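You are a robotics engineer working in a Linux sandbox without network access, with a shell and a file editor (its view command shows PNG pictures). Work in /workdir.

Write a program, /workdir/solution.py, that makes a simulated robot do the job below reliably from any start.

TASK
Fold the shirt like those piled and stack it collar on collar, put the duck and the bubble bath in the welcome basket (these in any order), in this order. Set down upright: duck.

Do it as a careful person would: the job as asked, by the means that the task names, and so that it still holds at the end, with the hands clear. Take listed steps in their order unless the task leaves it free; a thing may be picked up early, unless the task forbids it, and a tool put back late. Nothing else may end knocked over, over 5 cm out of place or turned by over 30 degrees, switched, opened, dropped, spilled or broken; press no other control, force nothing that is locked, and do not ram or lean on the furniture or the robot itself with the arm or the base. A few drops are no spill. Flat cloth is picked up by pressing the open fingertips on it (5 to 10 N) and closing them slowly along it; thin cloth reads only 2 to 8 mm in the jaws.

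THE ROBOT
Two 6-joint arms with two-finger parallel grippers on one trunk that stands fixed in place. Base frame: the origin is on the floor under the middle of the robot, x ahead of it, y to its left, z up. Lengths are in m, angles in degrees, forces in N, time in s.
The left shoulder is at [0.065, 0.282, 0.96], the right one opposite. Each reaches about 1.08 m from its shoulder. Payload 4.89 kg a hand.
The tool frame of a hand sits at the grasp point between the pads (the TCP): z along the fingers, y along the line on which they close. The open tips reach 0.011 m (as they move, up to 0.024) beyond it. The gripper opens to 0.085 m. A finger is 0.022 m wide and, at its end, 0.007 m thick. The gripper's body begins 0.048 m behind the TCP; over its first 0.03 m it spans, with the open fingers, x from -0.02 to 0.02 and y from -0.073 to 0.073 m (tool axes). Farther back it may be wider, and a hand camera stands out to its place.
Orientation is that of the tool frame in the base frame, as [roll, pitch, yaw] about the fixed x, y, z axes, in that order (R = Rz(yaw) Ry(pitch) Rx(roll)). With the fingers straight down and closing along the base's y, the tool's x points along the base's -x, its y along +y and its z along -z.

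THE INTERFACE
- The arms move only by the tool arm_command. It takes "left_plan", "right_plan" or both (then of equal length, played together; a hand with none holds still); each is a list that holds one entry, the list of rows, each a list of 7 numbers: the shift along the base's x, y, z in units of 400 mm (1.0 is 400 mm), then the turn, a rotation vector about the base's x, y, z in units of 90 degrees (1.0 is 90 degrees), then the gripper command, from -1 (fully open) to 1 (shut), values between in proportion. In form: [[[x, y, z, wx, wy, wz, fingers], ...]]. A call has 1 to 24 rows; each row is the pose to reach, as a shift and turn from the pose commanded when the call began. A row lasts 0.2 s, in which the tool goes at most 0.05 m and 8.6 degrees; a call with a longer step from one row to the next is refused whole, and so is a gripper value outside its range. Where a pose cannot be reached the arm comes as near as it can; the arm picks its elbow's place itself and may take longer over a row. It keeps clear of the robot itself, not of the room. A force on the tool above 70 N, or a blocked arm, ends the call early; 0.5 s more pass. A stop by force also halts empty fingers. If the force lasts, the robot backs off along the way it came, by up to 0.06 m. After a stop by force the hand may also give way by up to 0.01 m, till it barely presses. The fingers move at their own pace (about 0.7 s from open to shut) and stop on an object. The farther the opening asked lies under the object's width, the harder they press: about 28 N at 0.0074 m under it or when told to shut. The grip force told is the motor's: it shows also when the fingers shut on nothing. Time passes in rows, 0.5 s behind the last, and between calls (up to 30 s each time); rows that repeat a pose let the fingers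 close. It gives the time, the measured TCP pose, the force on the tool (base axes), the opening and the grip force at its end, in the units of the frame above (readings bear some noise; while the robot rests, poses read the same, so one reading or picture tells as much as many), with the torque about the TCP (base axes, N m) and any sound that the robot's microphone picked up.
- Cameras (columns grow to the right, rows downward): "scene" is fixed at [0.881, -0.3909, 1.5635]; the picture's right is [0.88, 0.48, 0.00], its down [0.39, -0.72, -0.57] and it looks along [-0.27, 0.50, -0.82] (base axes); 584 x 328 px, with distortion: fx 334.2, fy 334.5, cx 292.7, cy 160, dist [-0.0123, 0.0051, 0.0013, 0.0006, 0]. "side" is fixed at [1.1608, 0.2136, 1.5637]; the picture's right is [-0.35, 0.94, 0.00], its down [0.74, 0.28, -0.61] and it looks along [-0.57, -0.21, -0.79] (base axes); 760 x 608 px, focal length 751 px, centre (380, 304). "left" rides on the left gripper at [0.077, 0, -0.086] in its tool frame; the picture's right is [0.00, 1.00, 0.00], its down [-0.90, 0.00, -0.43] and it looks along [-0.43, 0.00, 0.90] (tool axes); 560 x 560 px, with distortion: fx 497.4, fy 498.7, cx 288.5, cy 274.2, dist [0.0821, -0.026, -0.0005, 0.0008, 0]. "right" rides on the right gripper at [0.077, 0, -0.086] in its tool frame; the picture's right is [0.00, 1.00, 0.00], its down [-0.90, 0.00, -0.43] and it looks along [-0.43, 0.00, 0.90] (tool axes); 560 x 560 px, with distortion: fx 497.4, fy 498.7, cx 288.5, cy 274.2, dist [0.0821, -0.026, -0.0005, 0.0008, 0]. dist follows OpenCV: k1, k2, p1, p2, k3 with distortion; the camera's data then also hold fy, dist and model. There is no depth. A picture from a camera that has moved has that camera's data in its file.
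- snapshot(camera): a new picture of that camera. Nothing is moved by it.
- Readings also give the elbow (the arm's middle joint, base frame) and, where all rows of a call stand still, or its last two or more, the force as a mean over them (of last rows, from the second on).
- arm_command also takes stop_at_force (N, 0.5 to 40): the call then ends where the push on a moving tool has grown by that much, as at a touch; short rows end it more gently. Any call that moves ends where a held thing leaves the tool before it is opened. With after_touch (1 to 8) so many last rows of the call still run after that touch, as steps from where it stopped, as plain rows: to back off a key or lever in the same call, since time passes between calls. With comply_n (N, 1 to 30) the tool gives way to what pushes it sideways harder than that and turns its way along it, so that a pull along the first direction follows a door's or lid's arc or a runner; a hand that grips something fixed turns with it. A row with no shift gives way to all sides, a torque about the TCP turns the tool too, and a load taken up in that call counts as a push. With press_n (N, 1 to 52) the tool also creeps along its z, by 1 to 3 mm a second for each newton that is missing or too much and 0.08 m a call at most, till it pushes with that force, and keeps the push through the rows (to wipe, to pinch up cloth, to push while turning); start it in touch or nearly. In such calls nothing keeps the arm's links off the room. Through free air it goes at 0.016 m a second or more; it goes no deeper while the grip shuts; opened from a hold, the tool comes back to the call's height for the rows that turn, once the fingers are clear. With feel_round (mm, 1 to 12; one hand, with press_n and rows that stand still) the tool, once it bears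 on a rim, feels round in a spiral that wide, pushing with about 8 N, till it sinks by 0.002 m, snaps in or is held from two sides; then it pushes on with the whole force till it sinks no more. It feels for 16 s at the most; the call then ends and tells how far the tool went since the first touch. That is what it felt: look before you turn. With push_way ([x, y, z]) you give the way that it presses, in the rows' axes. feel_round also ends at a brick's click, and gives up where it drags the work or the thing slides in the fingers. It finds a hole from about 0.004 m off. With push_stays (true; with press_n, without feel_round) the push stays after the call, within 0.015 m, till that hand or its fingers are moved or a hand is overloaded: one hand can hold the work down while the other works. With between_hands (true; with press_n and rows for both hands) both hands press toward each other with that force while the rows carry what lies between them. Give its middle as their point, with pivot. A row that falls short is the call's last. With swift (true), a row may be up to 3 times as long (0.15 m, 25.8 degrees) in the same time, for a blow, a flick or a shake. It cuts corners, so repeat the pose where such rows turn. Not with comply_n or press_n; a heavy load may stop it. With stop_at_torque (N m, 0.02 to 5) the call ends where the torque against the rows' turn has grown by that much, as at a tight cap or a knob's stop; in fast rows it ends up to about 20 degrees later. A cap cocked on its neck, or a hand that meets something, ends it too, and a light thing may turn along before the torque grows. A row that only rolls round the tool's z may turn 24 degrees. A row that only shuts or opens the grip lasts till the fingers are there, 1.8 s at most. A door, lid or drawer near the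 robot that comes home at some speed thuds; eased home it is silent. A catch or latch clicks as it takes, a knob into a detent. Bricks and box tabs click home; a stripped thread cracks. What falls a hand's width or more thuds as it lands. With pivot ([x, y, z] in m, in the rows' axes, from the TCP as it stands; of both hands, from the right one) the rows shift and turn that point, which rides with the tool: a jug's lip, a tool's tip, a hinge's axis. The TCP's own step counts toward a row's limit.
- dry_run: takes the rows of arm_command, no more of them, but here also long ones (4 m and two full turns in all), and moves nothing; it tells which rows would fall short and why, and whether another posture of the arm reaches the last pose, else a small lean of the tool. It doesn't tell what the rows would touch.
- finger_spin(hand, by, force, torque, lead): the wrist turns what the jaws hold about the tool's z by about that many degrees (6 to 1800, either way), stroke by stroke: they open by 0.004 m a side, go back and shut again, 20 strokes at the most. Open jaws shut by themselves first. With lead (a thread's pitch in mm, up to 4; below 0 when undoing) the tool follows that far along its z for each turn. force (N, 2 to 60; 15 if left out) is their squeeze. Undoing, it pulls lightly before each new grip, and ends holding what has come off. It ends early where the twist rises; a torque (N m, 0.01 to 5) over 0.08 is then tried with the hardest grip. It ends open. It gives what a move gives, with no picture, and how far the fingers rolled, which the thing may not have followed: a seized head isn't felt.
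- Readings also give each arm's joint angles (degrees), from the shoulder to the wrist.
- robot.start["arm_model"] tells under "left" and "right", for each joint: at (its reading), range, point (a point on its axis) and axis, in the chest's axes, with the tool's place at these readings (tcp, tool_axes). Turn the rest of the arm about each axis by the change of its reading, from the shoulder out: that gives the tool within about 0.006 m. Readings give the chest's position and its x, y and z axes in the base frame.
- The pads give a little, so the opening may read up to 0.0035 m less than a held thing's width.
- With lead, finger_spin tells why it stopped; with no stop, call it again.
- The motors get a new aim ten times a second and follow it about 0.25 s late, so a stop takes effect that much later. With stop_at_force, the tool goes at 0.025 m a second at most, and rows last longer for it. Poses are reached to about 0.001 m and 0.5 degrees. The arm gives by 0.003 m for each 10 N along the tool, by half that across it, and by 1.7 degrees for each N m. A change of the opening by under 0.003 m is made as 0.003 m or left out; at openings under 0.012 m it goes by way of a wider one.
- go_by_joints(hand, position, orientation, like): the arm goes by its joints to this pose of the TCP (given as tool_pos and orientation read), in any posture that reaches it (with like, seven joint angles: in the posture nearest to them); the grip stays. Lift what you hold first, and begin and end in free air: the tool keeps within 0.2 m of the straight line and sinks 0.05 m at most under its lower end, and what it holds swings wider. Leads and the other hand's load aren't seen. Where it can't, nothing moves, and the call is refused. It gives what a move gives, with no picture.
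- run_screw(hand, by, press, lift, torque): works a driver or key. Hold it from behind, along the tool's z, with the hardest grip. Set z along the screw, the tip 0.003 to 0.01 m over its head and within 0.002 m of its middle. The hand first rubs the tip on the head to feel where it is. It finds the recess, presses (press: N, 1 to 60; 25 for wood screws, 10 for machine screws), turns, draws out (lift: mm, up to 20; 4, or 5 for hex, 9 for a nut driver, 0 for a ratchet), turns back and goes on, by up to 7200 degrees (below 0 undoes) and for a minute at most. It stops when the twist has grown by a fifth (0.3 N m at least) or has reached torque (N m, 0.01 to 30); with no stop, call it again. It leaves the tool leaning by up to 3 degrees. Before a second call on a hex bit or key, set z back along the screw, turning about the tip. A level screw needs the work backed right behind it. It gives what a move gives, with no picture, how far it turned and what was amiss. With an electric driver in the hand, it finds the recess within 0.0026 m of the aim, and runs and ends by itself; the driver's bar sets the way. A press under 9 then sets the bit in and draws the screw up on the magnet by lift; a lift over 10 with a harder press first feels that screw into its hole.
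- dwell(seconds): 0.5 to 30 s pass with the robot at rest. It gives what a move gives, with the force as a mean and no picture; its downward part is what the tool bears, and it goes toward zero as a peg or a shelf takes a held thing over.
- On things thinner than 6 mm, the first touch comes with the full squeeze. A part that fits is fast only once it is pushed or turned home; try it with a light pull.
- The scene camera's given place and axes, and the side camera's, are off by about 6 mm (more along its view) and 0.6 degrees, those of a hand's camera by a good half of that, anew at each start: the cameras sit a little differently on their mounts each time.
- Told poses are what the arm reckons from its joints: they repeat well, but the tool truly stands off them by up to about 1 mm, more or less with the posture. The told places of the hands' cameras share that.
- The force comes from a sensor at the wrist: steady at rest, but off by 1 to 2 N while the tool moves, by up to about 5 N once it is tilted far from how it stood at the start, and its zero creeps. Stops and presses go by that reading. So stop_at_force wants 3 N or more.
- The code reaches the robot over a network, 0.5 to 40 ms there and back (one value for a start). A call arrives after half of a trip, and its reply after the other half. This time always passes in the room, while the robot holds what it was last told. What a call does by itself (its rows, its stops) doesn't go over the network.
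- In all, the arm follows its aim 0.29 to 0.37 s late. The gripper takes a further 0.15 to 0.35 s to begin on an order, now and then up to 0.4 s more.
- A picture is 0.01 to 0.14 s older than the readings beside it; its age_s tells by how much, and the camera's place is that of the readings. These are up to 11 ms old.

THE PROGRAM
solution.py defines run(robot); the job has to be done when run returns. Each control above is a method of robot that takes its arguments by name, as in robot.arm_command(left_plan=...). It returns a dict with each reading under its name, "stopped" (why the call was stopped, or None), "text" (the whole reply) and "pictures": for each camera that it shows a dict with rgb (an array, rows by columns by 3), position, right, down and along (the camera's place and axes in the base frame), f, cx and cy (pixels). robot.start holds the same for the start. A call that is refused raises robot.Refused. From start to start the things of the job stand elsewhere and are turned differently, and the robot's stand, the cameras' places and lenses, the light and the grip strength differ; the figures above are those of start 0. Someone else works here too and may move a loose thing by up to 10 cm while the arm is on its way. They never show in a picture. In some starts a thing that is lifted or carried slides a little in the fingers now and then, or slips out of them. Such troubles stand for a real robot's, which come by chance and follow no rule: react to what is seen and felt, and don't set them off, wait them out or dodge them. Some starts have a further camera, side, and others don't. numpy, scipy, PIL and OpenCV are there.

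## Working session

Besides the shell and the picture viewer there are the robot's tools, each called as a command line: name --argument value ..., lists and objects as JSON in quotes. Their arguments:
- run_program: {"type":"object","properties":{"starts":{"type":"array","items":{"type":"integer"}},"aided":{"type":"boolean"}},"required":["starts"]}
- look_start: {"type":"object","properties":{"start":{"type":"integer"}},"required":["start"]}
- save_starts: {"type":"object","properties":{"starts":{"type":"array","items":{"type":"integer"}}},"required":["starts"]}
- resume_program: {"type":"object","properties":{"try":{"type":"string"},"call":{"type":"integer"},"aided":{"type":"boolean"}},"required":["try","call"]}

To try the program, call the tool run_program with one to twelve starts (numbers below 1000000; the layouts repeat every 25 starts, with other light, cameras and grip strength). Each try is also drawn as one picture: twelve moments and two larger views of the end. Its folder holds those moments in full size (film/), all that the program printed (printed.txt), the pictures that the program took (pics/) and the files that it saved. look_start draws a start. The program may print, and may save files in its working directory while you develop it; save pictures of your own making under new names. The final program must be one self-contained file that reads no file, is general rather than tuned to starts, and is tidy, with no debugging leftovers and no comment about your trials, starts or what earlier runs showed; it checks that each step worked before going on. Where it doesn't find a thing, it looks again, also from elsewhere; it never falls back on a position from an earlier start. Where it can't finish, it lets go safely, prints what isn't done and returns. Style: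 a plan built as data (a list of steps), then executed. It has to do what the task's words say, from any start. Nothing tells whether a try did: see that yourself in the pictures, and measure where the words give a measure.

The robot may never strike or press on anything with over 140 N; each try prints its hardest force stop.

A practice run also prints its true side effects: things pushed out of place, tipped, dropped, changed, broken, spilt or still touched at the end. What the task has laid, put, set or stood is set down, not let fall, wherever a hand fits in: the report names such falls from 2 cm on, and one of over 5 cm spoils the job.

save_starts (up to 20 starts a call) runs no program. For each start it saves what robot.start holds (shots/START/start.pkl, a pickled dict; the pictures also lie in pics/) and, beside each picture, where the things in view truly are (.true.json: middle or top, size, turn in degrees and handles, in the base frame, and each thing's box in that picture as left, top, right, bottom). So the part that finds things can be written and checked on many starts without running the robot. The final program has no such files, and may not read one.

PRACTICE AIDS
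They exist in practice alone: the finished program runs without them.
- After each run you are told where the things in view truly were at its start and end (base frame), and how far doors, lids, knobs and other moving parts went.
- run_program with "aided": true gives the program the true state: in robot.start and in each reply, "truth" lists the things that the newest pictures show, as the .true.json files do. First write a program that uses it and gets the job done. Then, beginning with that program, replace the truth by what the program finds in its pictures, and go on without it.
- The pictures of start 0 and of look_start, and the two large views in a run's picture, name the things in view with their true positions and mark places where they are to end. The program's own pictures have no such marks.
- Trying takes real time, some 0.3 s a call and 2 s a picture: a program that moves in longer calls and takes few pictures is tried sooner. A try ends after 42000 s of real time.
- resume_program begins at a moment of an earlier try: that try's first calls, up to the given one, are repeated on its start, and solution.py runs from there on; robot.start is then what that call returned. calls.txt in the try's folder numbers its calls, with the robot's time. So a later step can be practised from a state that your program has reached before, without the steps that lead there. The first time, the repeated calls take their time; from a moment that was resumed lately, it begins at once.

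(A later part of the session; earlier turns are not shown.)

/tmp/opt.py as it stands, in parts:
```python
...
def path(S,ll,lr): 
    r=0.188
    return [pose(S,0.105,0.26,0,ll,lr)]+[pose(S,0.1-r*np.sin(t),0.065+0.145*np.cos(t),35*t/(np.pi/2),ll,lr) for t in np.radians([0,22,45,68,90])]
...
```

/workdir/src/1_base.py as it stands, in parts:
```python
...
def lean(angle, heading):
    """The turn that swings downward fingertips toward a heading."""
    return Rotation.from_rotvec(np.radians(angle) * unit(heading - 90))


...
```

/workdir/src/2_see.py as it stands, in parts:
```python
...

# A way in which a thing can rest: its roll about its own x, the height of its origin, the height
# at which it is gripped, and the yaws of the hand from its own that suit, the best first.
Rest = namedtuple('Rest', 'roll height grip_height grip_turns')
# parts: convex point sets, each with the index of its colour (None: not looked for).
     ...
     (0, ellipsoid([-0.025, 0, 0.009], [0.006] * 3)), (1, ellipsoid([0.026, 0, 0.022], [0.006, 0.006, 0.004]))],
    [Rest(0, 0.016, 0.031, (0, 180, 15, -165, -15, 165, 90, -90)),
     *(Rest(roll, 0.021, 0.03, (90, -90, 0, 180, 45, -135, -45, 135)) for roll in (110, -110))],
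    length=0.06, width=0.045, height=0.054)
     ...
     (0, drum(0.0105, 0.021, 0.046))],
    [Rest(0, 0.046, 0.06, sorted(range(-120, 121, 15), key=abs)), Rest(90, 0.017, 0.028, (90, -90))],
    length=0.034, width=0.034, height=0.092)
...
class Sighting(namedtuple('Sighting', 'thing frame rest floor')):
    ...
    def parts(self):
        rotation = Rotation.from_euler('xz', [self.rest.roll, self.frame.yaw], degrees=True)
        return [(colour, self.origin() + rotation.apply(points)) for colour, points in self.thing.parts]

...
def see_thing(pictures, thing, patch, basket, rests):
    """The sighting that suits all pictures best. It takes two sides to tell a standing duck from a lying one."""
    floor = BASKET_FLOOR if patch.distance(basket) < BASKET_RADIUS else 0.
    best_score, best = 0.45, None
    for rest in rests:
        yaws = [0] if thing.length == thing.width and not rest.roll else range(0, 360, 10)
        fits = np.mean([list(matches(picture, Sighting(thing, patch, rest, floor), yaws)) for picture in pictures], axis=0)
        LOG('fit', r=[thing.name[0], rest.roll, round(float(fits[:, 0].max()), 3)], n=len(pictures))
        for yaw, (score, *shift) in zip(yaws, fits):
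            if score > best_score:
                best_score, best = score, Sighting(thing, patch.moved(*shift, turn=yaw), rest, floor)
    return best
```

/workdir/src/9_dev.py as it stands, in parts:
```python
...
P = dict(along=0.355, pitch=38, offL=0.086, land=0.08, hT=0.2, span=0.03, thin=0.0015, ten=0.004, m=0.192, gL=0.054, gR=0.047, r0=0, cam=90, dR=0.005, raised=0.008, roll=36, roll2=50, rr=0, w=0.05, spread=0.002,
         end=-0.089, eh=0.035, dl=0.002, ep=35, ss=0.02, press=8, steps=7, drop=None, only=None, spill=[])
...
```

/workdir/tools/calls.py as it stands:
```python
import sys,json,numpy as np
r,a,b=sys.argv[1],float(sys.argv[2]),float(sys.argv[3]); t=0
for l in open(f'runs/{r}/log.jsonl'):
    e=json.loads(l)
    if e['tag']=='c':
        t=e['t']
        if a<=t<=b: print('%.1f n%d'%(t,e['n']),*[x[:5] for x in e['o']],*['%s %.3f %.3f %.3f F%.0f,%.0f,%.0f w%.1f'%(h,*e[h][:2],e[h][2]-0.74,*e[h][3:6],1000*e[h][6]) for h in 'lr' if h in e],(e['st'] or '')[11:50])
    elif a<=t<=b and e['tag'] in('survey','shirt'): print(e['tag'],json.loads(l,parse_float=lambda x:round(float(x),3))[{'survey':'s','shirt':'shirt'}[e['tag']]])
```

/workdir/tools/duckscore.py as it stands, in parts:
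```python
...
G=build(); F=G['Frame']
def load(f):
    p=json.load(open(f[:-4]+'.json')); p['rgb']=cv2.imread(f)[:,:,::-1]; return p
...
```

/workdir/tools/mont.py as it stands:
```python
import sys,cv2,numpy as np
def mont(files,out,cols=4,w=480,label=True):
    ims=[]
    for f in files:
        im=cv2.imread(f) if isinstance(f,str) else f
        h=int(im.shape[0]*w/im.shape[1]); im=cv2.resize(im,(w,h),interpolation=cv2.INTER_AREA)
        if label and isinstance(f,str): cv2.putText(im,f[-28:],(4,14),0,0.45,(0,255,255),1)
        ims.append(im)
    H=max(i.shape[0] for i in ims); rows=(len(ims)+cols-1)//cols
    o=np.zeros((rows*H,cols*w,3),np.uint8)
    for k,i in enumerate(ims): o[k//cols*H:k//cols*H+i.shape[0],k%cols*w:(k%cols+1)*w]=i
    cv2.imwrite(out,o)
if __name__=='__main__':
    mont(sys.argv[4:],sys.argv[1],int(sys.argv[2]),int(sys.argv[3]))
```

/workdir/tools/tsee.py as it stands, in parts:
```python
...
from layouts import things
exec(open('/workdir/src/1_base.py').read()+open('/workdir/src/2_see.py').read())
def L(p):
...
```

run_program --starts '[3100,3101,3102,3103,3104,3107,3110,3112,3115,3116,3118,3119]' --aided true

```text
start 3100: the program ran to its end; ended at 129 s after 96 calls; force stops 0; side effects: none; picture: runs/032_start3100/film.png
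truly, at the start (base frame, m): blue sleep shirt middle [0.845, -0.185, 0.742], its own corners (two of the hem, then the upper outer ends) [[0.635, -0.041, 0.742], [0.645, -0.342, 0.743], [0.954, -0.411, 0.743], [0.938, 0.049, 0.743]], the middle of its top edge [1.025, -0.179, 0.742], 100% lying open; duck middle [0.782, 0.018, 0.767], turned -137.0 degrees; welcome basket top [0.85, 0.215, 0.747], turned 0.0 degrees; bubble bath middle [0.705, 0.211, 0.786], turned -12.0 degrees; welcome basket middle [0.85, 0.215, 0.775], turned 0.0 degrees; folded blue sleep shirt middle [0.756, -0.498, 0.77], turned -86.0 degrees; folded blue sleep shirt middle [0.763, -0.503, 0.75], turned -88.0 degrees
truly, at the end (base frame, m): blue sleep shirt middle [0.845, -0.185, 0.742], its own corners (two of the hem, then the upper outer ends) [[0.635, -0.041, 0.742], [0.645, -0.342, 0.743], [0.954, -0.411, 0.743], [0.938, 0.049, 0.743]], the middle of its top edge [1.025, -0.179, 0.742], 100% lying open; duck middle [0.871, 0.19, 0.774], turned -141.0 degrees; welcome basket top [0.85, 0.215, 0.747], turned 0.0 degrees; bubble bath middle [0.824, 0.246, 0.793], turned -70.0 degrees
Another go at the duck: test spill.
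The shirt is on its pile; the duck and the bubble bath stand in the basket.

start 3101: the program ran to its end; ended at 91 s after 72 calls; force stops 0; side effects: none; picture: runs/032_start3101/film.png
truly, at the start (base frame, m): blue sleep shirt middle [0.895, -0.335, 0.742], its own corners (two of the hem, then the upper outer ends) [[0.685, -0.191, 0.742], [0.695, -0.492, 0.743], [1.004, -0.561, 0.743], [0.988, -0.101, 0.743]], the middle of its top edge [1.075, -0.329, 0.742], 100% lying open; duck middle [0.736, 0.114, 0.767], turned -62.0 degrees; welcome basket top [0.9, 0.065, 0.747], turned 0.0 degrees; bubble bath middle [0.719, 0.004, 0.786], turned 97.0 degrees; welcome basket middle [0.9, 0.065, 0.775], turned 0.0 degrees
truly, at the end (base frame, m): blue sleep shirt middle [0.895, -0.335, 0.742], its own corners (two of the hem, then the upper outer ends) [[0.685, -0.191, 0.742], [0.695, -0.492, 0.743], [1.004, -0.561, 0.743], [0.988, -0.101, 0.743]], the middle of its top edge [1.075, -0.329, 0.742], 100% lying open; duck middle [0.86, 0.026, 0.774], turned -105.0 degrees; welcome basket top [0.897, 0.08, 0.747], turned -1.0 degrees; bubble bath middle [0.872, 0.115, 0.793], turned 47.0 degrees
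Another go at the duck: test spill.
The shirt is on its pile; the duck and the bubble bath stand in the basket.

start 3102: the program ran to its end; ended at 382 s after 262 calls; force stops 1, the hardest at 131 N; side effects: none; picture: runs/032_start3102/film.png
truly, at the start (base frame, m): blue sleep shirt middle [0.895, -0.335, 0.742], its own corners (two of the hem, then the upper outer ends) [[0.685, -0.191, 0.742], [0.695, -0.492, 0.743], [1.004, -0.561, 0.743], [0.988, -0.101, 0.743]], the middle of its top edge [1.075, -0.329, 0.742], 100% lying open; duck middle [0.739, 0.105, 0.767], turned 159.0 degrees; welcome basket top [0.9, 0.065, 0.747], turned 0.0 degrees; bubble bath middle [0.756, -0.046, 0.786], turned 45.0 degrees; welcome basket middle [0.9, 0.065, 0.775], turned 0.0 degrees
truly, at the end (base frame, m): blue sleep shirt middle [0.895, -0.335, 0.742], its own corners (two of the hem, then the upper outer ends) [[0.685, -0.191, 0.742], [0.695, -0.492, 0.743], [1.004, -0.561, 0.743], [0.988, -0.101, 0.743]], the middle of its top edge [1.075, -0.329, 0.742], 100% lying open; duck middle [0.932, 0.043, 0.774], turned 40.0 degrees; welcome basket top [0.913, 0.076, 0.747], turned -1.0 degrees; bubble bath middle [0.894, 0.105, 0.793], turned 67.0 degrees
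Another go at the bubble bath: stopped in row 12 (left hand): the force on the tool passed its limit at 131 N (the readings are from after the stop); the commanded pose is now the measured one.
Could not stand the duck and the bubble bath in the basket: the bubble bath is not in its place.
The shirt is on its pile; the duck and the bubble bath stand in the basket.

start 3103: the program ran to its end; ended at 197 s after 144 calls; force stops 0; side effects: none; picture: runs/032_start3103/film.png
truly, at the start (base frame, m): blue sleep shirt middle [0.895, -0.235, 0.742], its own corners (two of the hem, then the upper outer ends) [[0.685, -0.091, 0.742], [0.695, -0.392, 0.743], [1.004, -0.461, 0.743], [0.988, -0.001, 0.743]], the middle of its top edge [1.075, -0.229, 0.742], 100% lying open; duck middle [0.742, 0.147, 0.767], turned -22.0 degrees; welcome basket top [0.9, 0.165, 0.747], turned 0.0 degrees; bubble bath middle [0.793, 0.016, 0.786], turned 163.0 degrees
truly, at the end (base frame, m): blue sleep shirt middle [0.895, -0.235, 0.742], its own corners (two of the hem, then the upper outer ends) [[0.685, -0.091, 0.742], [0.695, -0.392, 0.743], [1.004, -0.461, 0.743], [0.988, -0.001, 0.743]], the middle of its top edge [1.075, -0.229, 0.742], 100% lying open; duck middle [0.915, 0.143, 0.774], turned -126.0 degrees; welcome basket top [0.9, 0.165, 0.747], turned 0.0 degrees; bubble bath middle [0.872, 0.2, 0.793], turned -142.0 degrees
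Another go at the bubble bath: test spill.
The shirt is on its pile; the duck and the bubble bath stand in the basket.

start 3104: the program ran to its end; ended at 440 s after 343 calls; force stops 0; side effects: none; picture: runs/032_start3104/film.png
truly, at the start (base frame, m): blue sleep shirt middle [0.845, -0.185, 0.742], its own corners (two of the hem, then the upper outer ends) [[0.635, -0.041, 0.742], [0.645, -0.342, 0.743], [0.954, -0.411, 0.743], [0.938, 0.049, 0.743]], the middle of its top edge [1.025, -0.179, 0.742], 100% lying open; duck middle [0.687, 0.175, 0.767], turned -14.0 degrees; welcome basket top [0.85, 0.215, 0.747], turned 0.0 degrees; bubble bath middle [0.836, 0.065, 0.786], turned 2.0 degrees; welcome basket middle [0.85, 0.215, 0.775], turned 0.0 degrees
truly, at the end (base frame, m): blue sleep shirt middle [0.845, -0.185, 0.742], its own corners (two of the hem, then the upper outer ends) [[0.635, -0.041, 0.742], [0.645, -0.342, 0.743], [0.954, -0.411, 0.743], [0.938, 0.049, 0.743]], the middle of its top edge [1.025, -0.179, 0.742], 100% lying open; duck middle [0.87, 0.194, 0.774], turned 81.0 degrees; welcome basket top [0.85, 0.215, 0.747], turned 0.0 degrees; bubble bath middle [0.823, 0.25, 0.793], turned 35.0 degrees
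Another go at the duck: test spill.
Another go at the duck: the grasp missed.
Another go at the duck: the grasp missed.
Another go at the duck: the grasp missed.
Another go at the duck: the grasp missed.
Another go at the duck: the grasp missed.
Another go at the duck: the grasp missed.
Another go at the duck: the grasp missed.
Another go at the duck: the grasp missed.
Could not stand the duck and the bubble bath in the basket: the duck is not in its place.
Another go at the duck: the grasp missed.
The shirt is on its pile; the duck and the bubble bath stand in the basket.

start 3107: the program ran to its end; ended at 189 s after 144 calls; force stops 0; side effects: none; picture: runs/032_start3107/film.png
truly, at the start (base frame, m): blue sleep shirt middle [0.845, -0.135, 0.742], its own corners (two of the hem, then the upper outer ends) [[0.635, 0.009, 0.742], [0.645, -0.292, 0.743], [0.954, -0.361, 0.743], [0.938, 0.099, 0.743]], the middle of its top edge [1.025, -0.129, 0.742], 100% lying open; duck middle [0.663, 0.054, 0.767], turned 88.0 degrees; welcome basket top [0.85, 0.265, 0.747], turned 0.0 degrees; bubble bath middle [0.698, 0.345, 0.786], turned 85.0 degrees; welcome basket middle [0.85, 0.265, 0.775], turned 0.0 degrees
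truly, at the end (base frame, m): blue sleep shirt middle [0.845, -0.135, 0.742], its own corners (two of the hem, then the upper outer ends) [[0.635, 0.009, 0.742], [0.645, -0.292, 0.743], [0.954, -0.361, 0.743], [0.938, 0.099, 0.743]], the middle of its top edge [1.025, -0.129, 0.742], 100% lying open; duck middle [0.873, 0.242, 0.774], turned 46.0 degrees; welcome basket top [0.85, 0.265, 0.747], turned 0.0 degrees; bubble bath middle [0.82, 0.298, 0.793], turned 46.0 degrees
Another go at the bubble bath: test spill.
Another go at the bubble bath: it did not turn with the hand.
The shirt is on its pile; the duck and the bubble bath stand in the basket.

start 3110: the program ran to its end; ended at 90 s after 71 calls; force stops 0; side effects: bath duck was dropped, not set down; duck was let fall 11 cm into its place; picture: runs/032_start3110/film.png
truly, at the start (base frame, m): blue sleep shirt middle [0.845, -0.285, 0.742], its own corners (two of the hem, then the upper outer ends) [[0.635, -0.141, 0.742], [0.645, -0.442, 0.743], [0.954, -0.511, 0.743], [0.938, -0.051, 0.743]], the middle of its top edge [1.025, -0.279, 0.742], 100% lying open; duck middle [0.683, 0.184, 0.767], turned 112.0 degrees; welcome basket top [0.85, 0.115, 0.747], turned 0.0 degrees; bubble bath middle [0.68, 0.038, 0.786], turned 104.0 degrees; welcome basket middle [0.85, 0.115, 0.775], turned 0.0 degrees
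truly, at the end (base frame, m): blue sleep shirt middle [0.845, -0.285, 0.742], its own corners (two of the hem, then the upper outer ends) [[0.635, -0.141, 0.742], [0.645, -0.442, 0.743], [0.954, -0.511, 0.743], [0.938, -0.051, 0.743]], the middle of its top edge [1.025, -0.279, 0.742], 100% lying open; duck middle [0.852, 0.114, 0.774], turned -30.0 degrees; welcome basket top [0.85, 0.117, 0.747], turned -1.0 degrees; bubble bath middle [0.89, 0.132, 0.793], turned 145.0 degrees
Another go at the duck: a hand fell 0.079 m short of its goal.
The shirt is on its pile; the duck and the bubble bath stand in the basket.

start 3112: the program ran to its end; ended at 1229 s after 1027 calls; force stops 1, the hardest at 87 N; side effects: none; picture: runs/032_start3112/film.png
truly, at the start (base frame, m): blue sleep shirt middle [0.845, -0.185, 0.742], its own corners (two of the hem, then the upper outer ends) [[0.635, -0.041, 0.742], [0.645, -0.342, 0.743], [0.954, -0.411, 0.743], [0.938, 0.049, 0.743]], the middle of its top edge [1.025, -0.179, 0.742], 100% lying open; duck middle [0.663, 0.242, 0.767], turned 98.0 degrees; welcome basket top [0.85, 0.215, 0.747], turned 0.0 degrees; bubble bath middle [0.642, 0.161, 0.786], turned 108.0 degrees; welcome basket middle [0.85, 0.215, 0.775], turned 0.0 degrees
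truly, at the end (base frame, m): blue sleep shirt middle [0.845, -0.185, 0.742], its own corners (two of the hem, then the upper outer ends) [[0.635, -0.041, 0.742], [0.645, -0.342, 0.743], [0.954, -0.411, 0.743], [0.938, 0.049, 0.743]], the middle of its top edge [1.025, -0.179, 0.742], 100% lying open; duck middle [0.806, 0.131, 0.765], turned -79.0 degrees; welcome basket top [0.824, 0.196, 0.747], turned -2.0 degrees; bubble bath middle [0.847, 0.218, 0.763], turned 87.0 degrees
ck: something is under the fingers.
Another go at the duck: something is under the fingers.
Another go at the duck: something is under the fingers.
Another go at the duck: something is under the fingers.
Another go at the duck: something is under the fingers.
Another go at the duck: the grasp missed.
Another go at the duck: something is under the fingers.
Another go at the duck: something is under the fingers.
Could not stand the duck and the bubble bath in the basket: the duck is not in its place.
Another go at the duck: something is under the fingers.
Another go at the duck: something is under the fingers.
Another go at the duck: something is under the fingers.
Another go at the duck: something is under the fingers.
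Another go at the duck: something is under the fingers.
Another go at the duck: something is under the fingers.
Another go at the duck: something is under the fingers.
Another go at the duck: something is under the fingers.
Another go at the duck: the grasp missed.
Another go at the duck: something is under the fingers.
Could not stand the duck and the bubble bath in the basket: the duck is not in its place.
Another go at the duck: something is under the fingers.
Another go at the duck: something is under the fingers.
Another go at the duck: something is under the fingers.
Another go at the duck: something is under the fingers.
Another go at the duck: something is under the fingers.
Another go at the duck: something is under the fingers.
Another go at the duck: something is under the fingers.
Another go at the duck: something is under the fingers.
Another go at the duck: something is under the fingers.
Another go at the duck: something is under the fingers.
Could not stand the duck and the bubble bath in the basket: the duck is not in its place.
Another go at the duck: something is under the fingers.
Another go at the duck: something is under the fingers.
Another go at the duck: something is under the fingers.
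Another go at the duck: something is under the fingers.
Another go at the duck: something is under the fingers.
Another go at the duck: something is under the fingers.
Another go at the duck: something is under the fingers.
Another go at the duck: something is under the fingers.
Another go at the duck: something is under the fingers.
Another go at the duck: something is under the fingers.
Could not stand the duck and the bubble bath in the basket: the duck is not in its place.
Not done: stand the duck and the bubble bath in the basket.

start 3115: the program ran to its end; ended at 231 s after 166 calls; force stops 0; side effects: none; picture: runs/032_start3115/film.png
truly, at the start (base frame, m): blue sleep shirt middle [0.895, -0.185, 0.742], its own corners (two of the hem, then the upper outer ends) [[0.685, -0.041, 0.742], [0.695, -0.342, 0.743], [1.004, -0.411, 0.743], [0.988, 0.049, 0.743]], the middle of its top edge [1.075, -0.179, 0.742], 100% lying open; duck middle [0.745, 0.24, 0.767], turned 178.0 degrees; welcome basket top [0.9, 0.215, 0.747], turned 0.0 degrees; bubble bath middle [0.721, 0.131, 0.786], turned 128.0 degrees; welcome basket middle [0.9, 0.215, 0.775], turned 0.0 degrees
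truly, at the end (base frame, m): blue sleep shirt middle [0.895, -0.185, 0.742], its own corners (two of the hem, then the upper outer ends) [[0.685, -0.041, 0.742], [0.695, -0.342, 0.743], [1.004, -0.411, 0.743], [0.988, 0.049, 0.743]], the middle of its top edge [1.075, -0.179, 0.742], 100% lying open; duck middle [0.924, 0.198, 0.774], turned 75.0 degrees; welcome basket top [0.9, 0.216, 0.747], turned 0.0 degrees; bubble bath middle [0.874, 0.254, 0.793], turned 27.0 degrees
Another go at the bubble bath: stopped in row 9 (left hand): the held thing left the tool; the commanded pose is now the measured one.
Another go at the duck: test spill.
The shirt is on its pile; the duck and the bubble bath stand in the basket.

start 3116: the program ran to its end; ended at 121 s after 95 calls; force stops 0; side effects: bubble bath was let fall 4 cm into its place; picture: runs/032_start3116/film.png
truly, at the start (base frame, m): blue sleep shirt middle [0.895, -0.135, 0.742], its own corners (two of the hem, then the upper outer ends) [[0.685, 0.009, 0.742], [0.695, -0.292, 0.743], [1.004, -0.361, 0.743], [0.988, 0.099, 0.743]], the middle of its top edge [1.075, -0.129, 0.742], 100% lying open; duck middle [0.749, 0.211, 0.767], turned -83.0 degrees; welcome basket top [0.9, 0.265, 0.747], turned 0.0 degrees; bubble bath middle [0.745, 0.371, 0.786], turned -9.0 degrees; welcome basket middle [0.9, 0.265, 0.775], turned 0.0 degrees
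truly, at the end (base frame, m): blue sleep shirt middle [0.895, -0.135, 0.742], its own corners (two of the hem, then the upper outer ends) [[0.685, 0.009, 0.742], [0.695, -0.292, 0.743], [1.004, -0.361, 0.743], [0.988, 0.099, 0.743]], the middle of its top edge [1.075, -0.129, 0.742], 100% lying open; duck middle [0.924, 0.207, 0.774], turned -86.0 degrees; welcome basket top [0.9, 0.265, 0.747], turned 0.0 degrees; bubble bath middle [0.87, 0.245, 0.764], turned -91.0 degrees
Another go at the duck: the grasp missed.
Another go at the bubble bath: test spill.
The shirt is on its pile; the duck and the bubble bath stand in the basket.

start 3118: the program ran to its end; ended at 257 s after 182 calls; force stops 0; side effects: none; picture: runs/032_start3118/film.png
truly, at the start (base frame, m): blue sleep shirt middle [0.845, -0.185, 0.742], its own corners (two of the hem, then the upper outer ends) [[0.635, -0.041, 0.742], [0.645, -0.342, 0.743], [0.954, -0.411, 0.743], [0.938, 0.049, 0.743]], the middle of its top edge [1.025, -0.179, 0.742], 100% lying open; duck middle [0.683, 0.263, 0.767], turned 123.0 degrees; welcome basket top [0.85, 0.215, 0.747], turned 0.0 degrees; bubble bath middle [0.689, 0.096, 0.786], turned -93.0 degrees
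truly, at the end (base frame, m): blue sleep shirt middle [0.845, -0.185, 0.742], its own corners (two of the hem, then the upper outer ends) [[0.635, -0.041, 0.742], [0.645, -0.342, 0.742], [0.954, -0.411, 0.743], [0.938, 0.045, 0.746]], the middle of its top edge [1.025, -0.179, 0.742], 100% lying open; duck middle [0.869, 0.189, 0.774], turned 47.0 degrees; welcome basket top [0.852, 0.22, 0.747], turned -1.0 degrees; bubble bath middle [0.821, 0.246, 0.793], turned -50.0 degrees
Another go at the bubble bath: stopped in row 11 (left hand): the arm was blocked (forearm on something outside); the commanded pose is now the measured one.
Could not stand the duck and the bubble bath in the basket: stopped in row 4 (left hand): the arm was blocked (forearm on something outside); the commanded pose is now the measured one.
The shirt is on its pile; the duck and the bubble bath stand in the basket.

start 3119: the program ran to its end; ended at 524 s after 358 calls; force stops 1, the hardest at 147 N; side effects: none; picture: runs/032_start3119/film.png
truly, at the start (base frame, m): blue sleep shirt middle [0.845, -0.185, 0.742], its own corners (two of the hem, then the upper outer ends) [[0.635, -0.041, 0.742], [0.645, -0.342, 0.743], [0.954, -0.411, 0.743], [0.938, 0.049, 0.743]], the middle of its top edge [1.025, -0.179, 0.742], 100% lying open; duck middle [0.694, 0.272, 0.767], turned 102.0 degrees; welcome basket top [0.85, 0.215, 0.747], turned 0.0 degrees; bubble bath middle [0.656, 0.198, 0.786], turned 6.0 degrees; folded blue sleep shirt middle [0.768, -0.507, 0.77], turned -88.0 degrees; welcome basket middle [0.85, 0.215, 0.775], turned 0.0 degrees; folded blue sleep shirt middle [0.775, -0.513, 0.75], turned -91.0 degrees
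truly, at the end (base frame, m): blue sleep shirt middle [0.845, -0.185, 0.742], its own corners (two of the hem, then the upper outer ends) [[0.635, -0.041, 0.742], [0.645, -0.342, 0.743], [0.954, -0.411, 0.743], [0.938, 0.049, 0.743]], the middle of its top edge [1.025, -0.179, 0.742], 100% lying open; duck middle [0.868, 0.188, 0.774], turned 48.0 degrees; welcome basket top [0.85, 0.21, 0.747], turned 1.0 degrees; bubble bath middle [0.823, 0.247, 0.793], turned -84.0 degrees
Another go at the duck: stopped in row 11 (left hand): the force on the tool passed its limit at 147 N (the readings are from after the stop); the commanded pose is now the measured one.
Another go at the bubble bath: test spill.
Could not stand the duck and the bubble bath in the basket: the duck is not in its place.
The shirt is on its pile; the duck and the bubble bath stand in the basket.
```

```bash
cd /workdir && cat > tools/story.py <<'E'
import sys,json,glob,numpy as np
for r in sorted(sum([glob.glob(f'runs/{a}*') for a in sys.argv[1].split(',')],[])):
    print('==',r[5:]); fits=[]; n=0; t=0; last=None
    for l in open(r+'/log.jsonl'):
        e=json.loads(l); o=None
        if e['tag']=='fit' and e['n']>1: fits.append(e['r'])
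        if e['tag']=='survey':
            d=[x[2] for x in fits if x[0]=='d'][-3:]; fits=[]; (D,B)=e['s']
            o='S d(%.3f %.3f %.0f)r%d%s %.0f/%.0f/%.0f b(%.3f %.3f %.0f)r%d%s'%(*D[0],D[1],'B'*bool(D[2]),*(100*np.array(d)),*B[0],B[1],'B'*bool(B[2]))
        if e['tag']=='spilt': o='spilt '+' '.join('%s %.3f %.3f %.3f'%(k[0],*v[:2],v[2]-0.74) for k,v in e['t'])
        if e['tag']=='c':
            t=e['t']; h=e.get('l') or e.get('r'); st=e['st'] or ''
            if st and 'as was asked' not in st and 'grown' not in st and 'force on the tool r' not in st: o='  stop %.3f %.3f %.3f %s'%(*h[:2],h[2]-0.74,st[11:70])
            if e['n']==1 and last and last['o']==['stop_at_force'] and 'l' in e: o='  grip %.3f %.3f %.3f w%.1f>%.1f'%(*h[:2],h[2]-0.74,1000*last['l'][6],1000*h[6]) if h[6]<last['l'][6] else None
            last=e
        if o:
            print('%.0f'%t,o); n+=1
            if n>=int(sys.argv[2]): break
E
python3 tools/story.py 032_start3102,032_start3119,032_start3104,032_start3118 22
```

```text
== 032_start3102
20 S d(0.736 0.104 70)r0 92/85/80 b(0.752 -0.046 0)r0
30   grip 0.752 -0.048 0.060 w56.4>32.7
34   stop 0.792 -0.017 0.077 row 12 (left hand): the force on the tool passed its limit 
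55 S d(0.732 0.130 70)r0 92/84/80 b(0.822 0.001 210)r90
67   grip 0.739 0.127 0.031 w66.9>44.7
95 S d(0.929 0.042 310)r0B 90/79/80 b(0.822 0.000 210)r90
124 S d(0.929 0.042 310)r0B 90/79/80 b(0.860 -0.065 210)r90
165 S d(0.929 0.042 310)r0B 91/79/80 b(0.740 -0.118 140)r90
178   grip 0.752 -0.112 0.027 w55.2>32.7
202 S d(0.930 0.042 310)r0B 90/78/80 b(0.756 -0.104 0)r0
214   grip 0.762 -0.108 0.061 w56.1>32.7
234 S d(0.929 0.042 310)r0B 91/79/80 b(0.761 -0.104 0)r0
246   grip 0.768 -0.110 0.061 w55.5>32.7
269 S d(0.929 0.042 310)r0B 91/79/80 b(0.769 -0.107 0)r0
280   grip 0.774 -0.114 0.062 w56.4>33.3
301 S d(0.929 0.042 310)r0B 90/78/80 b(0.778 -0.111 0)r0
339 S d(0.929 0.043 310)r0B 90/79/81 b(0.744 -0.114 0)r0
348   grip 0.743 -0.116 0.060 w56.1>33.3
378 S d(0.929 0.042 310)r0B 91/79/80 b(0.891 0.105 0)r0B
== 032_start3104
20 S d(0.688 0.178 260)r0 90/78/82 b(0.835 0.067 0)r0
32   grip 0.686 0.177 0.031 w67.6>44.3
39 spilt d 0.767 0.338 0.017 b 0.836 0.065 0.046
55 S d(0.764 0.332 340)r-110 81/82/90 b(0.836 0.067 0)r0
65   grip 0.839 0.066 0.060 w56.1>33.2
89 S d(0.764 0.332 340)r-110 82/83/90 b(0.821 0.254 0)r0B
97   grip 0.765 0.330 0.030 w75.2>64.5
115 S d(0.759 0.329 340)r-110 82/82/90 b(0.822 0.254 0)r0B
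123   grip 0.760 0.327 0.030 w75.6>64.5
141 S d(0.754 0.328 340)r-110 83/82/91 b(0.822 0.254 0)r0B
148   grip 0.755 0.326 0.030 w75.2>64.0
167 S d(0.750 0.326 340)r-110 82/83/91 b(0.822 0.254 0)r0B
175   grip 0.750 0.325 0.030 w73.9>64.0
193 S d(0.747 0.319 340)r-110 78/82/91 b(0.822 0.254 0)r0B
201   grip 0.746 0.320 0.030 w75.6>63.6
219 S d(0.740 0.320 330)r-110 79/82/91 b(0.822 0.255 0)r0B
228   grip 0.742 0.320 0.030 w67.2>56.1
247 S d(0.743 0.312 330)r-110 77/83/93 b(0.822 0.255 0)r0B
256   grip 0.744 0.313 0.030 w67.2>54.0
274 S d(0.732 0.316 310)r-110 82/82/92 b(0.822 0.254 0)r0B
284   grip 0.734 0.315 0.029 w67.2>56.5
303 S d(0.731 0.308 310)r-110 81/82/93 b(0.822 0.254 0)r0B
== 032_start3118
20 S d(0.676 0.261 30)r0 93/83/80 b(0.683 0.097 0)r0
31   grip 0.676 0.257 0.031 w67.1>44.7
56 S d(0.861 0.185 320)r0B 93/80/82 b(0.683 0.098 0)r0
66   grip 0.681 0.097 0.060 w56.4>32.8
72   stop 0.770 0.104 0.077 row 11 (left hand): the arm was blocked (forearm on somethi
74   stop 0.761 0.104 0.071 row 4 (left hand): the arm was blocked (forearm on somethin
98 S d(0.863 0.189 320)r0B 92/80/81 b(0.760 0.107 240)r90
126 S d(0.862 0.189 320)r0B 92/80/81 b(0.820 0.073 240)r90
155 S d(0.862 0.189 320)r0B 92/80/82 b(0.880 0.040 240)r90
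163   grip 0.879 0.040 0.028 w55.6>32.0
186 S d(0.862 0.189 320)r0B 92/80/81 b(0.700 0.032 330)r90
196   grip 0.697 0.015 0.028 w55.9>31.7
219 S d(0.863 0.189 320)r0B 93/80/82 b(0.686 0.007 0)r0
229   grip 0.684 0.006 0.061 w55.9>32.8
255 S d(0.862 0.189 320)r0B 93/80/82 b(0.814 0.246 0)r0B
== 032_start3119
19 S d(0.694 0.272 10)r0 92/77/75 b(0.654 0.199 0)r0
30   grip 0.693 0.272 0.031 w67.2>44.9
34   stop 0.878 0.215 0.091 row 11 (left hand): the force on the tool passed its limit 
54 S d(0.860 0.258 350)r-110B 80/82/84 b(0.654 0.200 0)r0
62   grip 0.655 0.199 0.060 w56.4>32.4
71 spilt d 0.861 0.271 0.033 b 0.730 0.137 0.017
89 S d(0.860 0.258 350)r-110B 79/81/82 b(0.731 0.136 210)r90
100   grip 0.858 0.262 0.037 w82.8>56.9
126 S d(0.697 0.017 330)r-110 79/83/84 b(0.731 0.137 210)r90
137   grip 0.703 0.030 0.030 w80.8>55.6
162 S d(0.713 0.031 340)r110 80/84/83 b(0.731 0.136 210)r90
173   grip 0.706 0.028 0.030 w82.8>55.9
200 S d(0.711 0.019 340)r-110 80/83/84 b(0.731 0.136 210)r90
212   grip 0.715 0.033 0.031 w80.4>55.9
238 S d(0.722 0.037 350)r110 79/84/83 b(0.731 0.136 210)r90
249   grip 0.719 0.032 0.030 w82.8>56.4
276 S d(0.724 0.025 340)r-110 79/83/84 b(0.731 0.136 210)r90
288   grip 0.726 0.039 0.030 w82.0>56.4
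314 S d(0.722 0.008 340)r110 79/92/84 b(0.731 0.136 210)r90
324   grip 0.718 0.002 0.030 w82.0>57.6
350 S d(0.720 -0.007 320)r0 94/80/80 b(0.731 0.136 210)r90
359   grip 0.720 -0.007 0.032 w66.8>44.9
```

```bash
cd /workdir && python3 tools/story.py 032_start3112 14; python3 tools/story.py 032_start3107,032_start3116,032_start3115 12 | cut -c1-90; python3 tools/calls.py 032_start3110 28 42 | cut -c1-130; python3 tools/calls.py 032_start3116 20 36 | cut -c1-130
```

```text
== 032_start3112
19 S d(0.658 0.244 10)r0 92/78/77 b(0.637 0.164 0)r0
28   grip 0.638 0.164 0.060 w56.4>32.9
54 S d(0.658 0.244 10)r0 92/80/78 b(0.819 0.252 0)r0B
64   grip 0.655 0.242 0.031 w67.2>44.9
68   stop 0.817 0.216 0.121 row 10 (left hand): the force on the tool passed its limit 
90 S d(0.840 0.176 40)r110B 83/91/82 b(0.866 0.248 90)r90B
99   grip 0.846 0.176 0.038 w75.6>60.0
120 S d(0.830 0.170 30)r110B 83/89/79 b(0.866 0.248 90)r90B
144 S d(0.830 0.169 30)r110B 84/89/81 b(0.865 0.247 90)r90B
167 S d(0.828 0.169 30)r110B 84/90/81 b(0.865 0.246 90)r90B
190 S d(0.828 0.167 30)r110B 83/90/81 b(0.864 0.245 90)r90B
214 S d(0.827 0.167 30)r110B 83/91/82 b(0.863 0.244 90)r90B
238 S d(0.827 0.167 30)r110B 84/89/80 b(0.863 0.244 90)r90B
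261 S d(0.827 0.166 30)r110B 84/90/81 b(0.863 0.244 90)r90B
== 032_start3107
20 S d(0.659 0.055 0)r0 91/81/78 b(0.695 0.344 0)r0
30   grip 0.659 0.053 0.031 w66.5>44.9
56 S d(0.871 0.241 320)r0B 87/77/79 b(0.694 0.345 0)r0
65   grip 0.695 0.344 0.060 w56.4>32.9
71 spilt d 0.873 0.242 0.034 b 0.658 0.261 0.016
85 S d(0.871 0.241 320)r0B 89/78/81 b(0.657 0.261 270)r90
94   grip 0.654 0.261 0.028 w56.4>32.4
116 S d(0.871 0.240 320)r0B 87/78/81 b(0.704 0.079 330)r90
127   grip 0.699 0.065 0.027 w55.9>32.4
152 S d(0.872 0.242 310)r0B 87/78/81 b(0.689 0.058 0)r0
161   grip 0.690 0.058 0.061 w55.9>32.4
186 S d(0.871 0.241 320)r0B 89/78/79 b(0.816 0.298 0)r0B
== 032_start3115
19 S d(0.747 0.240 90)r0 92/85/80 b(0.721 0.133 0)r0
28   grip 0.722 0.134 0.060 w56.4>32.8
30   stop 0.818 0.210 0.141 row 9 (left hand): the held thing left the tool; the comman
47 S d(0.746 0.241 90)r0 90/83/78 b(0.770 0.175 0)r0
57   grip 0.768 0.174 0.060 w56.4>33.2
84 S d(0.746 0.240 90)r0 93/83/79 b(0.873 0.256 0)r0B
95   grip 0.748 0.239 0.031 w66.4>44.8
104 spilt d 0.825 0.046 0.019 b 0.874 0.254 0.053
121 S d(0.827 0.057 190)r-110 80/82/90 b(0.873 0.258 0)r0B
130   grip 0.828 0.056 0.030 w82.8>57.2
155 S d(0.751 0.030 330)r-110 77/84/92 b(0.873 0.258 0)r0B
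166   grip 0.751 0.040 0.030 w82.4>57.6
== 032_start3116
20 S d(0.751 0.213 190)r0 90/78/80 b(0.745 0.374 0)r0
29   grip 0.751 0.215 0.031 w67.1>36.4
50 S d(0.695 0.226 190)r0 90/79/81 b(0.745 0.374 0)r0
59   grip 0.693 0.227 0.032 w67.1>44.7
85 S d(0.923 0.252 130)r0B 87/83/80 b(0.745 0.374 0)r0
94   grip 0.746 0.373 0.060 w56.4>32.8
101 spilt d 0.924 0.207 0.034 b 0.870 0.245 0.024
118 S d(0.927 0.209 180)r0B 88/80/82 b(0.874 0.247 270)r90B
28.8 n1 l 0.684 0.182 0.031 F-1,0,2 w44.9 
30.1 n3 l 0.684 0.183 0.141 F-1,0,1 w44.9 
32.1 n10 l 0.816 0.149 0.148 F1,1,-0 w44.9 
33.6 n1 l 0.816 0.149 0.148 F1,1,-0 w75.2 
34.4 n3 l 0.814 0.151 0.169 F1,1,-0 w75.2 
35.2 n1 l 0.813 0.152 0.190 F1,1,-1 w75.2 
36.7 n4 r 0.500 -0.250 0.339 F0,0,0 w85.1 
38.9 n7 l 0.654 0.070 0.410 F-0,0,1 w85.1 
39.8 n1 l 0.654 0.070 0.410 F-0,0,0 w85.1 
40.7 n1 l 0.654 0.070 0.410 F-0,0,0 w85.1 
20.2 n9 l 0.748 0.375 0.200 F1,1,0 w85.3 
survey [[[0.751, 0.213, 190.0], 0, 0.0], [[0.745, 0.374, 0.0], 0, 0.0]]
22.6 n7 l 0.751 0.214 0.191 F1,2,-0 w70.5 
24.8 n3 l 0.750 0.215 0.092 F0,1,-0 w67.1 
27.9 n12 stop_ l 0.751 0.215 0.031 F0,0,-0 w67.1 
29.4 n1 l 0.751 0.215 0.031 F0,1,0 w36.4 
30.7 n1 l 0.751 0.215 0.031 F0,0,0 w22.4 
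32.4 n1 l 0.751 0.215 0.031 F0,0,-0 w66.8 
33.9 n4 l 0.750 0.215 0.200 F0,0,-1 w66.8 
35.6 n5 r 0.500 -0.250 0.340 F-0,-0,1 w85.3 
```

```bash
cd /workdir && cat > tools/near.py <<'E'
import sys,glob,cv2,json; sys.path.insert(0,'/workdir/tools')
import numpy as np
from mont import mont
from duckscore import load,G,F
ims=[]
for a in sys.argv[1:]:
    r,t,x,y=a.split(':'); calls=[l.split() for l in open(f'runs/{r}/calls.txt') if l[0].isdigit()]; k=max(int(c[0]) for c in calls if float(c[1])<=float(t))
    fs=[f for f in sorted(glob.glob(f'runs/{r}/pics/*_left.png'),key=lambda f:int(f.split('/')[-1].split('_')[0])) if int(f.split('/')[-1].split('_')[0])<=k][-4:-2]
    for f in fs:
        p=load(f); u,v=G['project'](p,np.array([[[float(x),float(y),0.76]]]))[0,0]; im=cv2.getRectSubPix(p['rgb'][:,:,::-1].copy(),(220,220),(float(u),float(v))); im=np.clip(im*1.3,0,255).astype(np.uint8)
        cv2.putText(im,r[-4:]+' '+t,(4,16),0,0.5,(0,0,255),1); ims.append(im)
mont(ims,'v/a.png',6,220)
E
python3 tools/near.py 032_start3119:54:0.86:0.258 032_start3119:126:0.697:0.017 032_start3119:162:0.713:0.031 032_start3119:314:0.722:0.008 032_start3104:55:0.764:0.332 032_start3112:1220:0.806:0.131
```

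```text
(no output)
```

View /workdir/v/a.png

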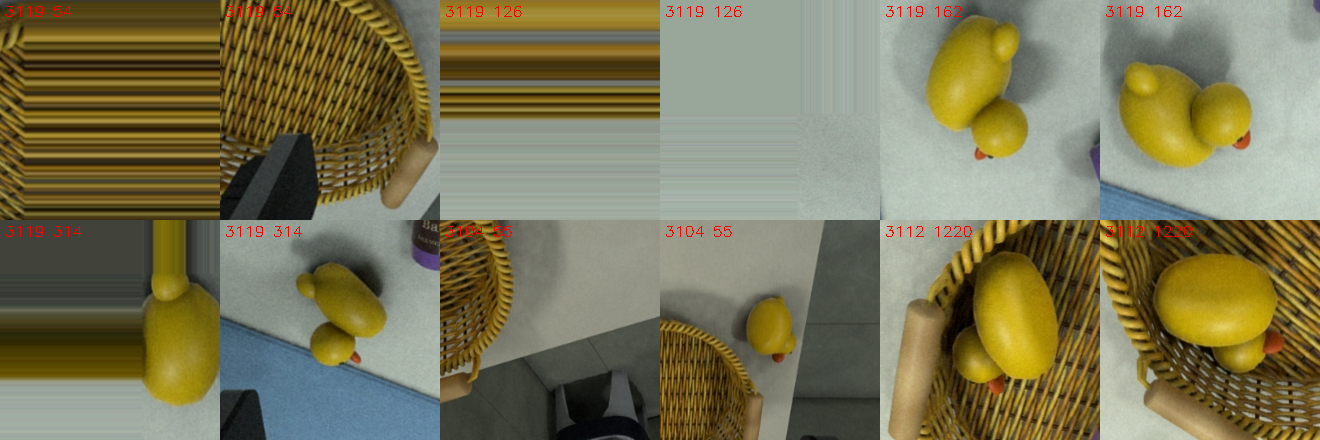

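```bash
cd /workdir && cat > /tmp/rest.py <<'E'
import numpy as np
from scipy.optimize import minimize
parts=[([0,0,0],[27,22,16]),([11,0,24],[13.5]*3),([-25,0,9],[6]*3),([26,0,22],[6,6,4])]
vol=np.array([np.prod(r) for c,r in parts]); com=sum(v*np.array(c,float) for v,(c,r) in zip(vol,parts))/vol.sum(); print(com)
for C in (com,com*0.5,com*0):
    def h(a):
        t,w=np.radians(a); d=np.array([np.sin(t)*np.cos(w),np.sin(t)*np.sin(w),-np.cos(t)])
        return max(d@(np.array(c)-C)+np.linalg.norm(d*r) for c,r in parts)
    out=set()
    for t in range(5,180,15):
        for w in range(0,181,20):
            r=minimize(h,[t,w],method='Nelder-Mead',options=dict(initial_simplex=[[t,w],[t+1,w],[t,w+1]],xatol=0.05,fatol=1e-5)); T,W=r.x; d=np.array([np.sin(np.radians(T))*np.cos(np.radians(W)),np.sin(np.radians(T))*np.sin(np.radians(W)),-np.cos(np.radians(T))])
            out.add((int(round(np.degrees(np.arccos(-d[2]))/3)*3),int(round(abs(np.degrees(np.arctan2(d[1],d[0])))/5)*5),round(r.fun+d@C)))
    print(sorted(out))
E
python3 /tmp/rest.py
```

```text
[2.0616157  0.         5.20602465]
[(6, 0, 16), (114, 105, 21), (147, 180, 27)]
[(3, 0, 16), (3, 5, 16), (114, 100, 21), (114, 105, 21), (147, 180, 27)]
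[(0, 0, 16), (0, 15, 16), (0, 20, 16), (0, 30, 16), (0, 35, 16), (0, 40, 16), (0, 45, 16), (0, 50, 16), (0, 55, 16), (0, 65, 16), (0, 70, 16), (0, 75, 16), (0, 80, 16), (0, 85, 16), (0, 90, 16), (0, 95, 16), (0, 100, 16), (0, 105, 16), (0, 110, 16), (0, 115, 16), (0, 120, 16), (0, 125, 16), (0, 130, 16), (0, 135, 16), (0, 145, 16), (0, 150, 16), (0, 165, 16), (0, 170, 16), (0, 175, 16), (0, 180, 16), (114, 100, 21)]
```

```bash
cd /workdir && python3 - <<'E'
s=open('src/2_see.py').read()
s=s.replace('''# A way in which a thing can rest: its roll about its own x, the height of its origin, the height
# at which it is gripped, and the yaws of the hand from its own that suit, the best first.
Rest = namedtuple('Rest', 'roll height grip_height grip_turns')''','''# A way in which a thing can rest: how far it is tipped and toward which of its own headings, the
# heights of its origin and of the grip, and the yaws of the hand from its own that suit, the best first.
Rest = namedtuple('Rest', 'tilt toward height grip_height grip_turns')''')
s=s.replace("""    [Rest(0, 0.016, 0.031, (0, 180, 15, -165, -15, 165, 90, -90)),
     *(Rest(roll, 0.021, 0.03, (90, -90, 0, 180, 45, -135, -45, 135)) for roll in (110, -110))],""","""    [Rest(0, 0, 0.016, 0.031, (0, 180, 15, -165, -15, 165, 90, -90)),
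     *(Rest(tilt, toward, height, 0.03, range(toward, toward + 360, 45))
       for tilt, toward, height in ((112, 100, 0.021), (112, -100, 0.021), (147, 180, 0.027)))],""")
s=s.replace("[Rest(0, 0.046, 0.06, sorted(range(-120, 121, 15), key=abs)), Rest(90, 0.017, 0.028, (90, -90))]","[Rest(0, 0, 0.046, 0.06, sorted(range(-120, 121, 15), key=abs)), Rest(90, 0, 0.017, 0.028, (0, 180))]")
s=s.replace("rotation = Rotation.from_euler('xz', [self.rest.roll, self.frame.yaw], degrees=True)","rotation = Rotation.from_euler('z', self.frame.yaw, degrees=True) * lean(-self.rest.tilt, self.rest.toward)")
s=s.replace("not rest.roll","not rest.tilt").replace("rest.roll, round","rest.tilt, round")
open('src/2_see.py','w').write(s)
E
cat > /tmp/fit3.py <<'E'
import sys,glob; sys.path.insert(0,'/workdir/tools')
from duckscore import *
D=G['DUCK']
def pics(r,x,y,t0,t1):
    calls=[l.split() for l in open(f'runs/{r}/calls.txt') if l[0].isdigit()]; T={int(c[0]):float(c[1]) for c in calls}; o=[]
    for f in sorted(glob.glob(f'runs/{r}/pics/*_left.png')):
        k=int(f.split('/')[-1].split('_')[0])
        if t0<T.get(k,0)<=t1:
            p=load(f); a=np.array(p['along']); P=np.array(p['position']); n=P[:2]+0.097*a[:2]/np.linalg.norm(a[:2])
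            if P[2]<1.1 and np.hypot(n[0]-x,n[1]-y)<0.03: o.append(p)
    return o[:2]
for r,t,x,y,fl in (('032_start3119',162,0.713,0.031,0),('032_start3119',126,0.697,0.017,0),('032_start3104',55,0.764,0.332,0)):
    ps=pics(r,x,y,t-12,t); out=[]
    for tilt in (45,65,85,110,135):
        for tw in range(-180,180,30):
            f=np.mean([list(G['matches'](p,G['Sighting'](D,F(x,y,0),G['Rest'](tilt,tw,0.023,0,0),fl),range(0,360,15))) for p in ps],0); out.append((round(100*f[:,0].max()),tilt,tw))
    print(len(ps),sorted(out)[::-1][:6])
E
OMP_NUM_THREADS=1 python3 /tmp/fit3.py
```

```text
2 [(92, 65, 60), (92, 45, 60), (91, 65, 90), (91, 45, 90), (89, 85, 90), (89, 45, 30)]
numpy/_core/fromnumeric.py:3860: RuntimeWarning: Mean of empty slice.
  return _methods._mean(a, axis=axis, dtype=dtype,
numpy/_core/_methods.py:144: RuntimeWarning: invalid value encountered in scalar divide
  ret = ret.dtype.type(ret / rcount)
Traceback (most recent call last):
  File "/tmp/fit3.py", line 16, in <module>
    f=np.mean([list(G['matches'](p,G['Sighting'](D,F(x,y,0),G['Rest'](tilt,tw,0.023,0,0),fl),range(0,360,15))) for p in ps],0); out.append((round(100*f[:,0].max()),tilt,tw))
                                                                                                                                                      ~^^^^^
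IndexError: invalid index to scalar variable.
```

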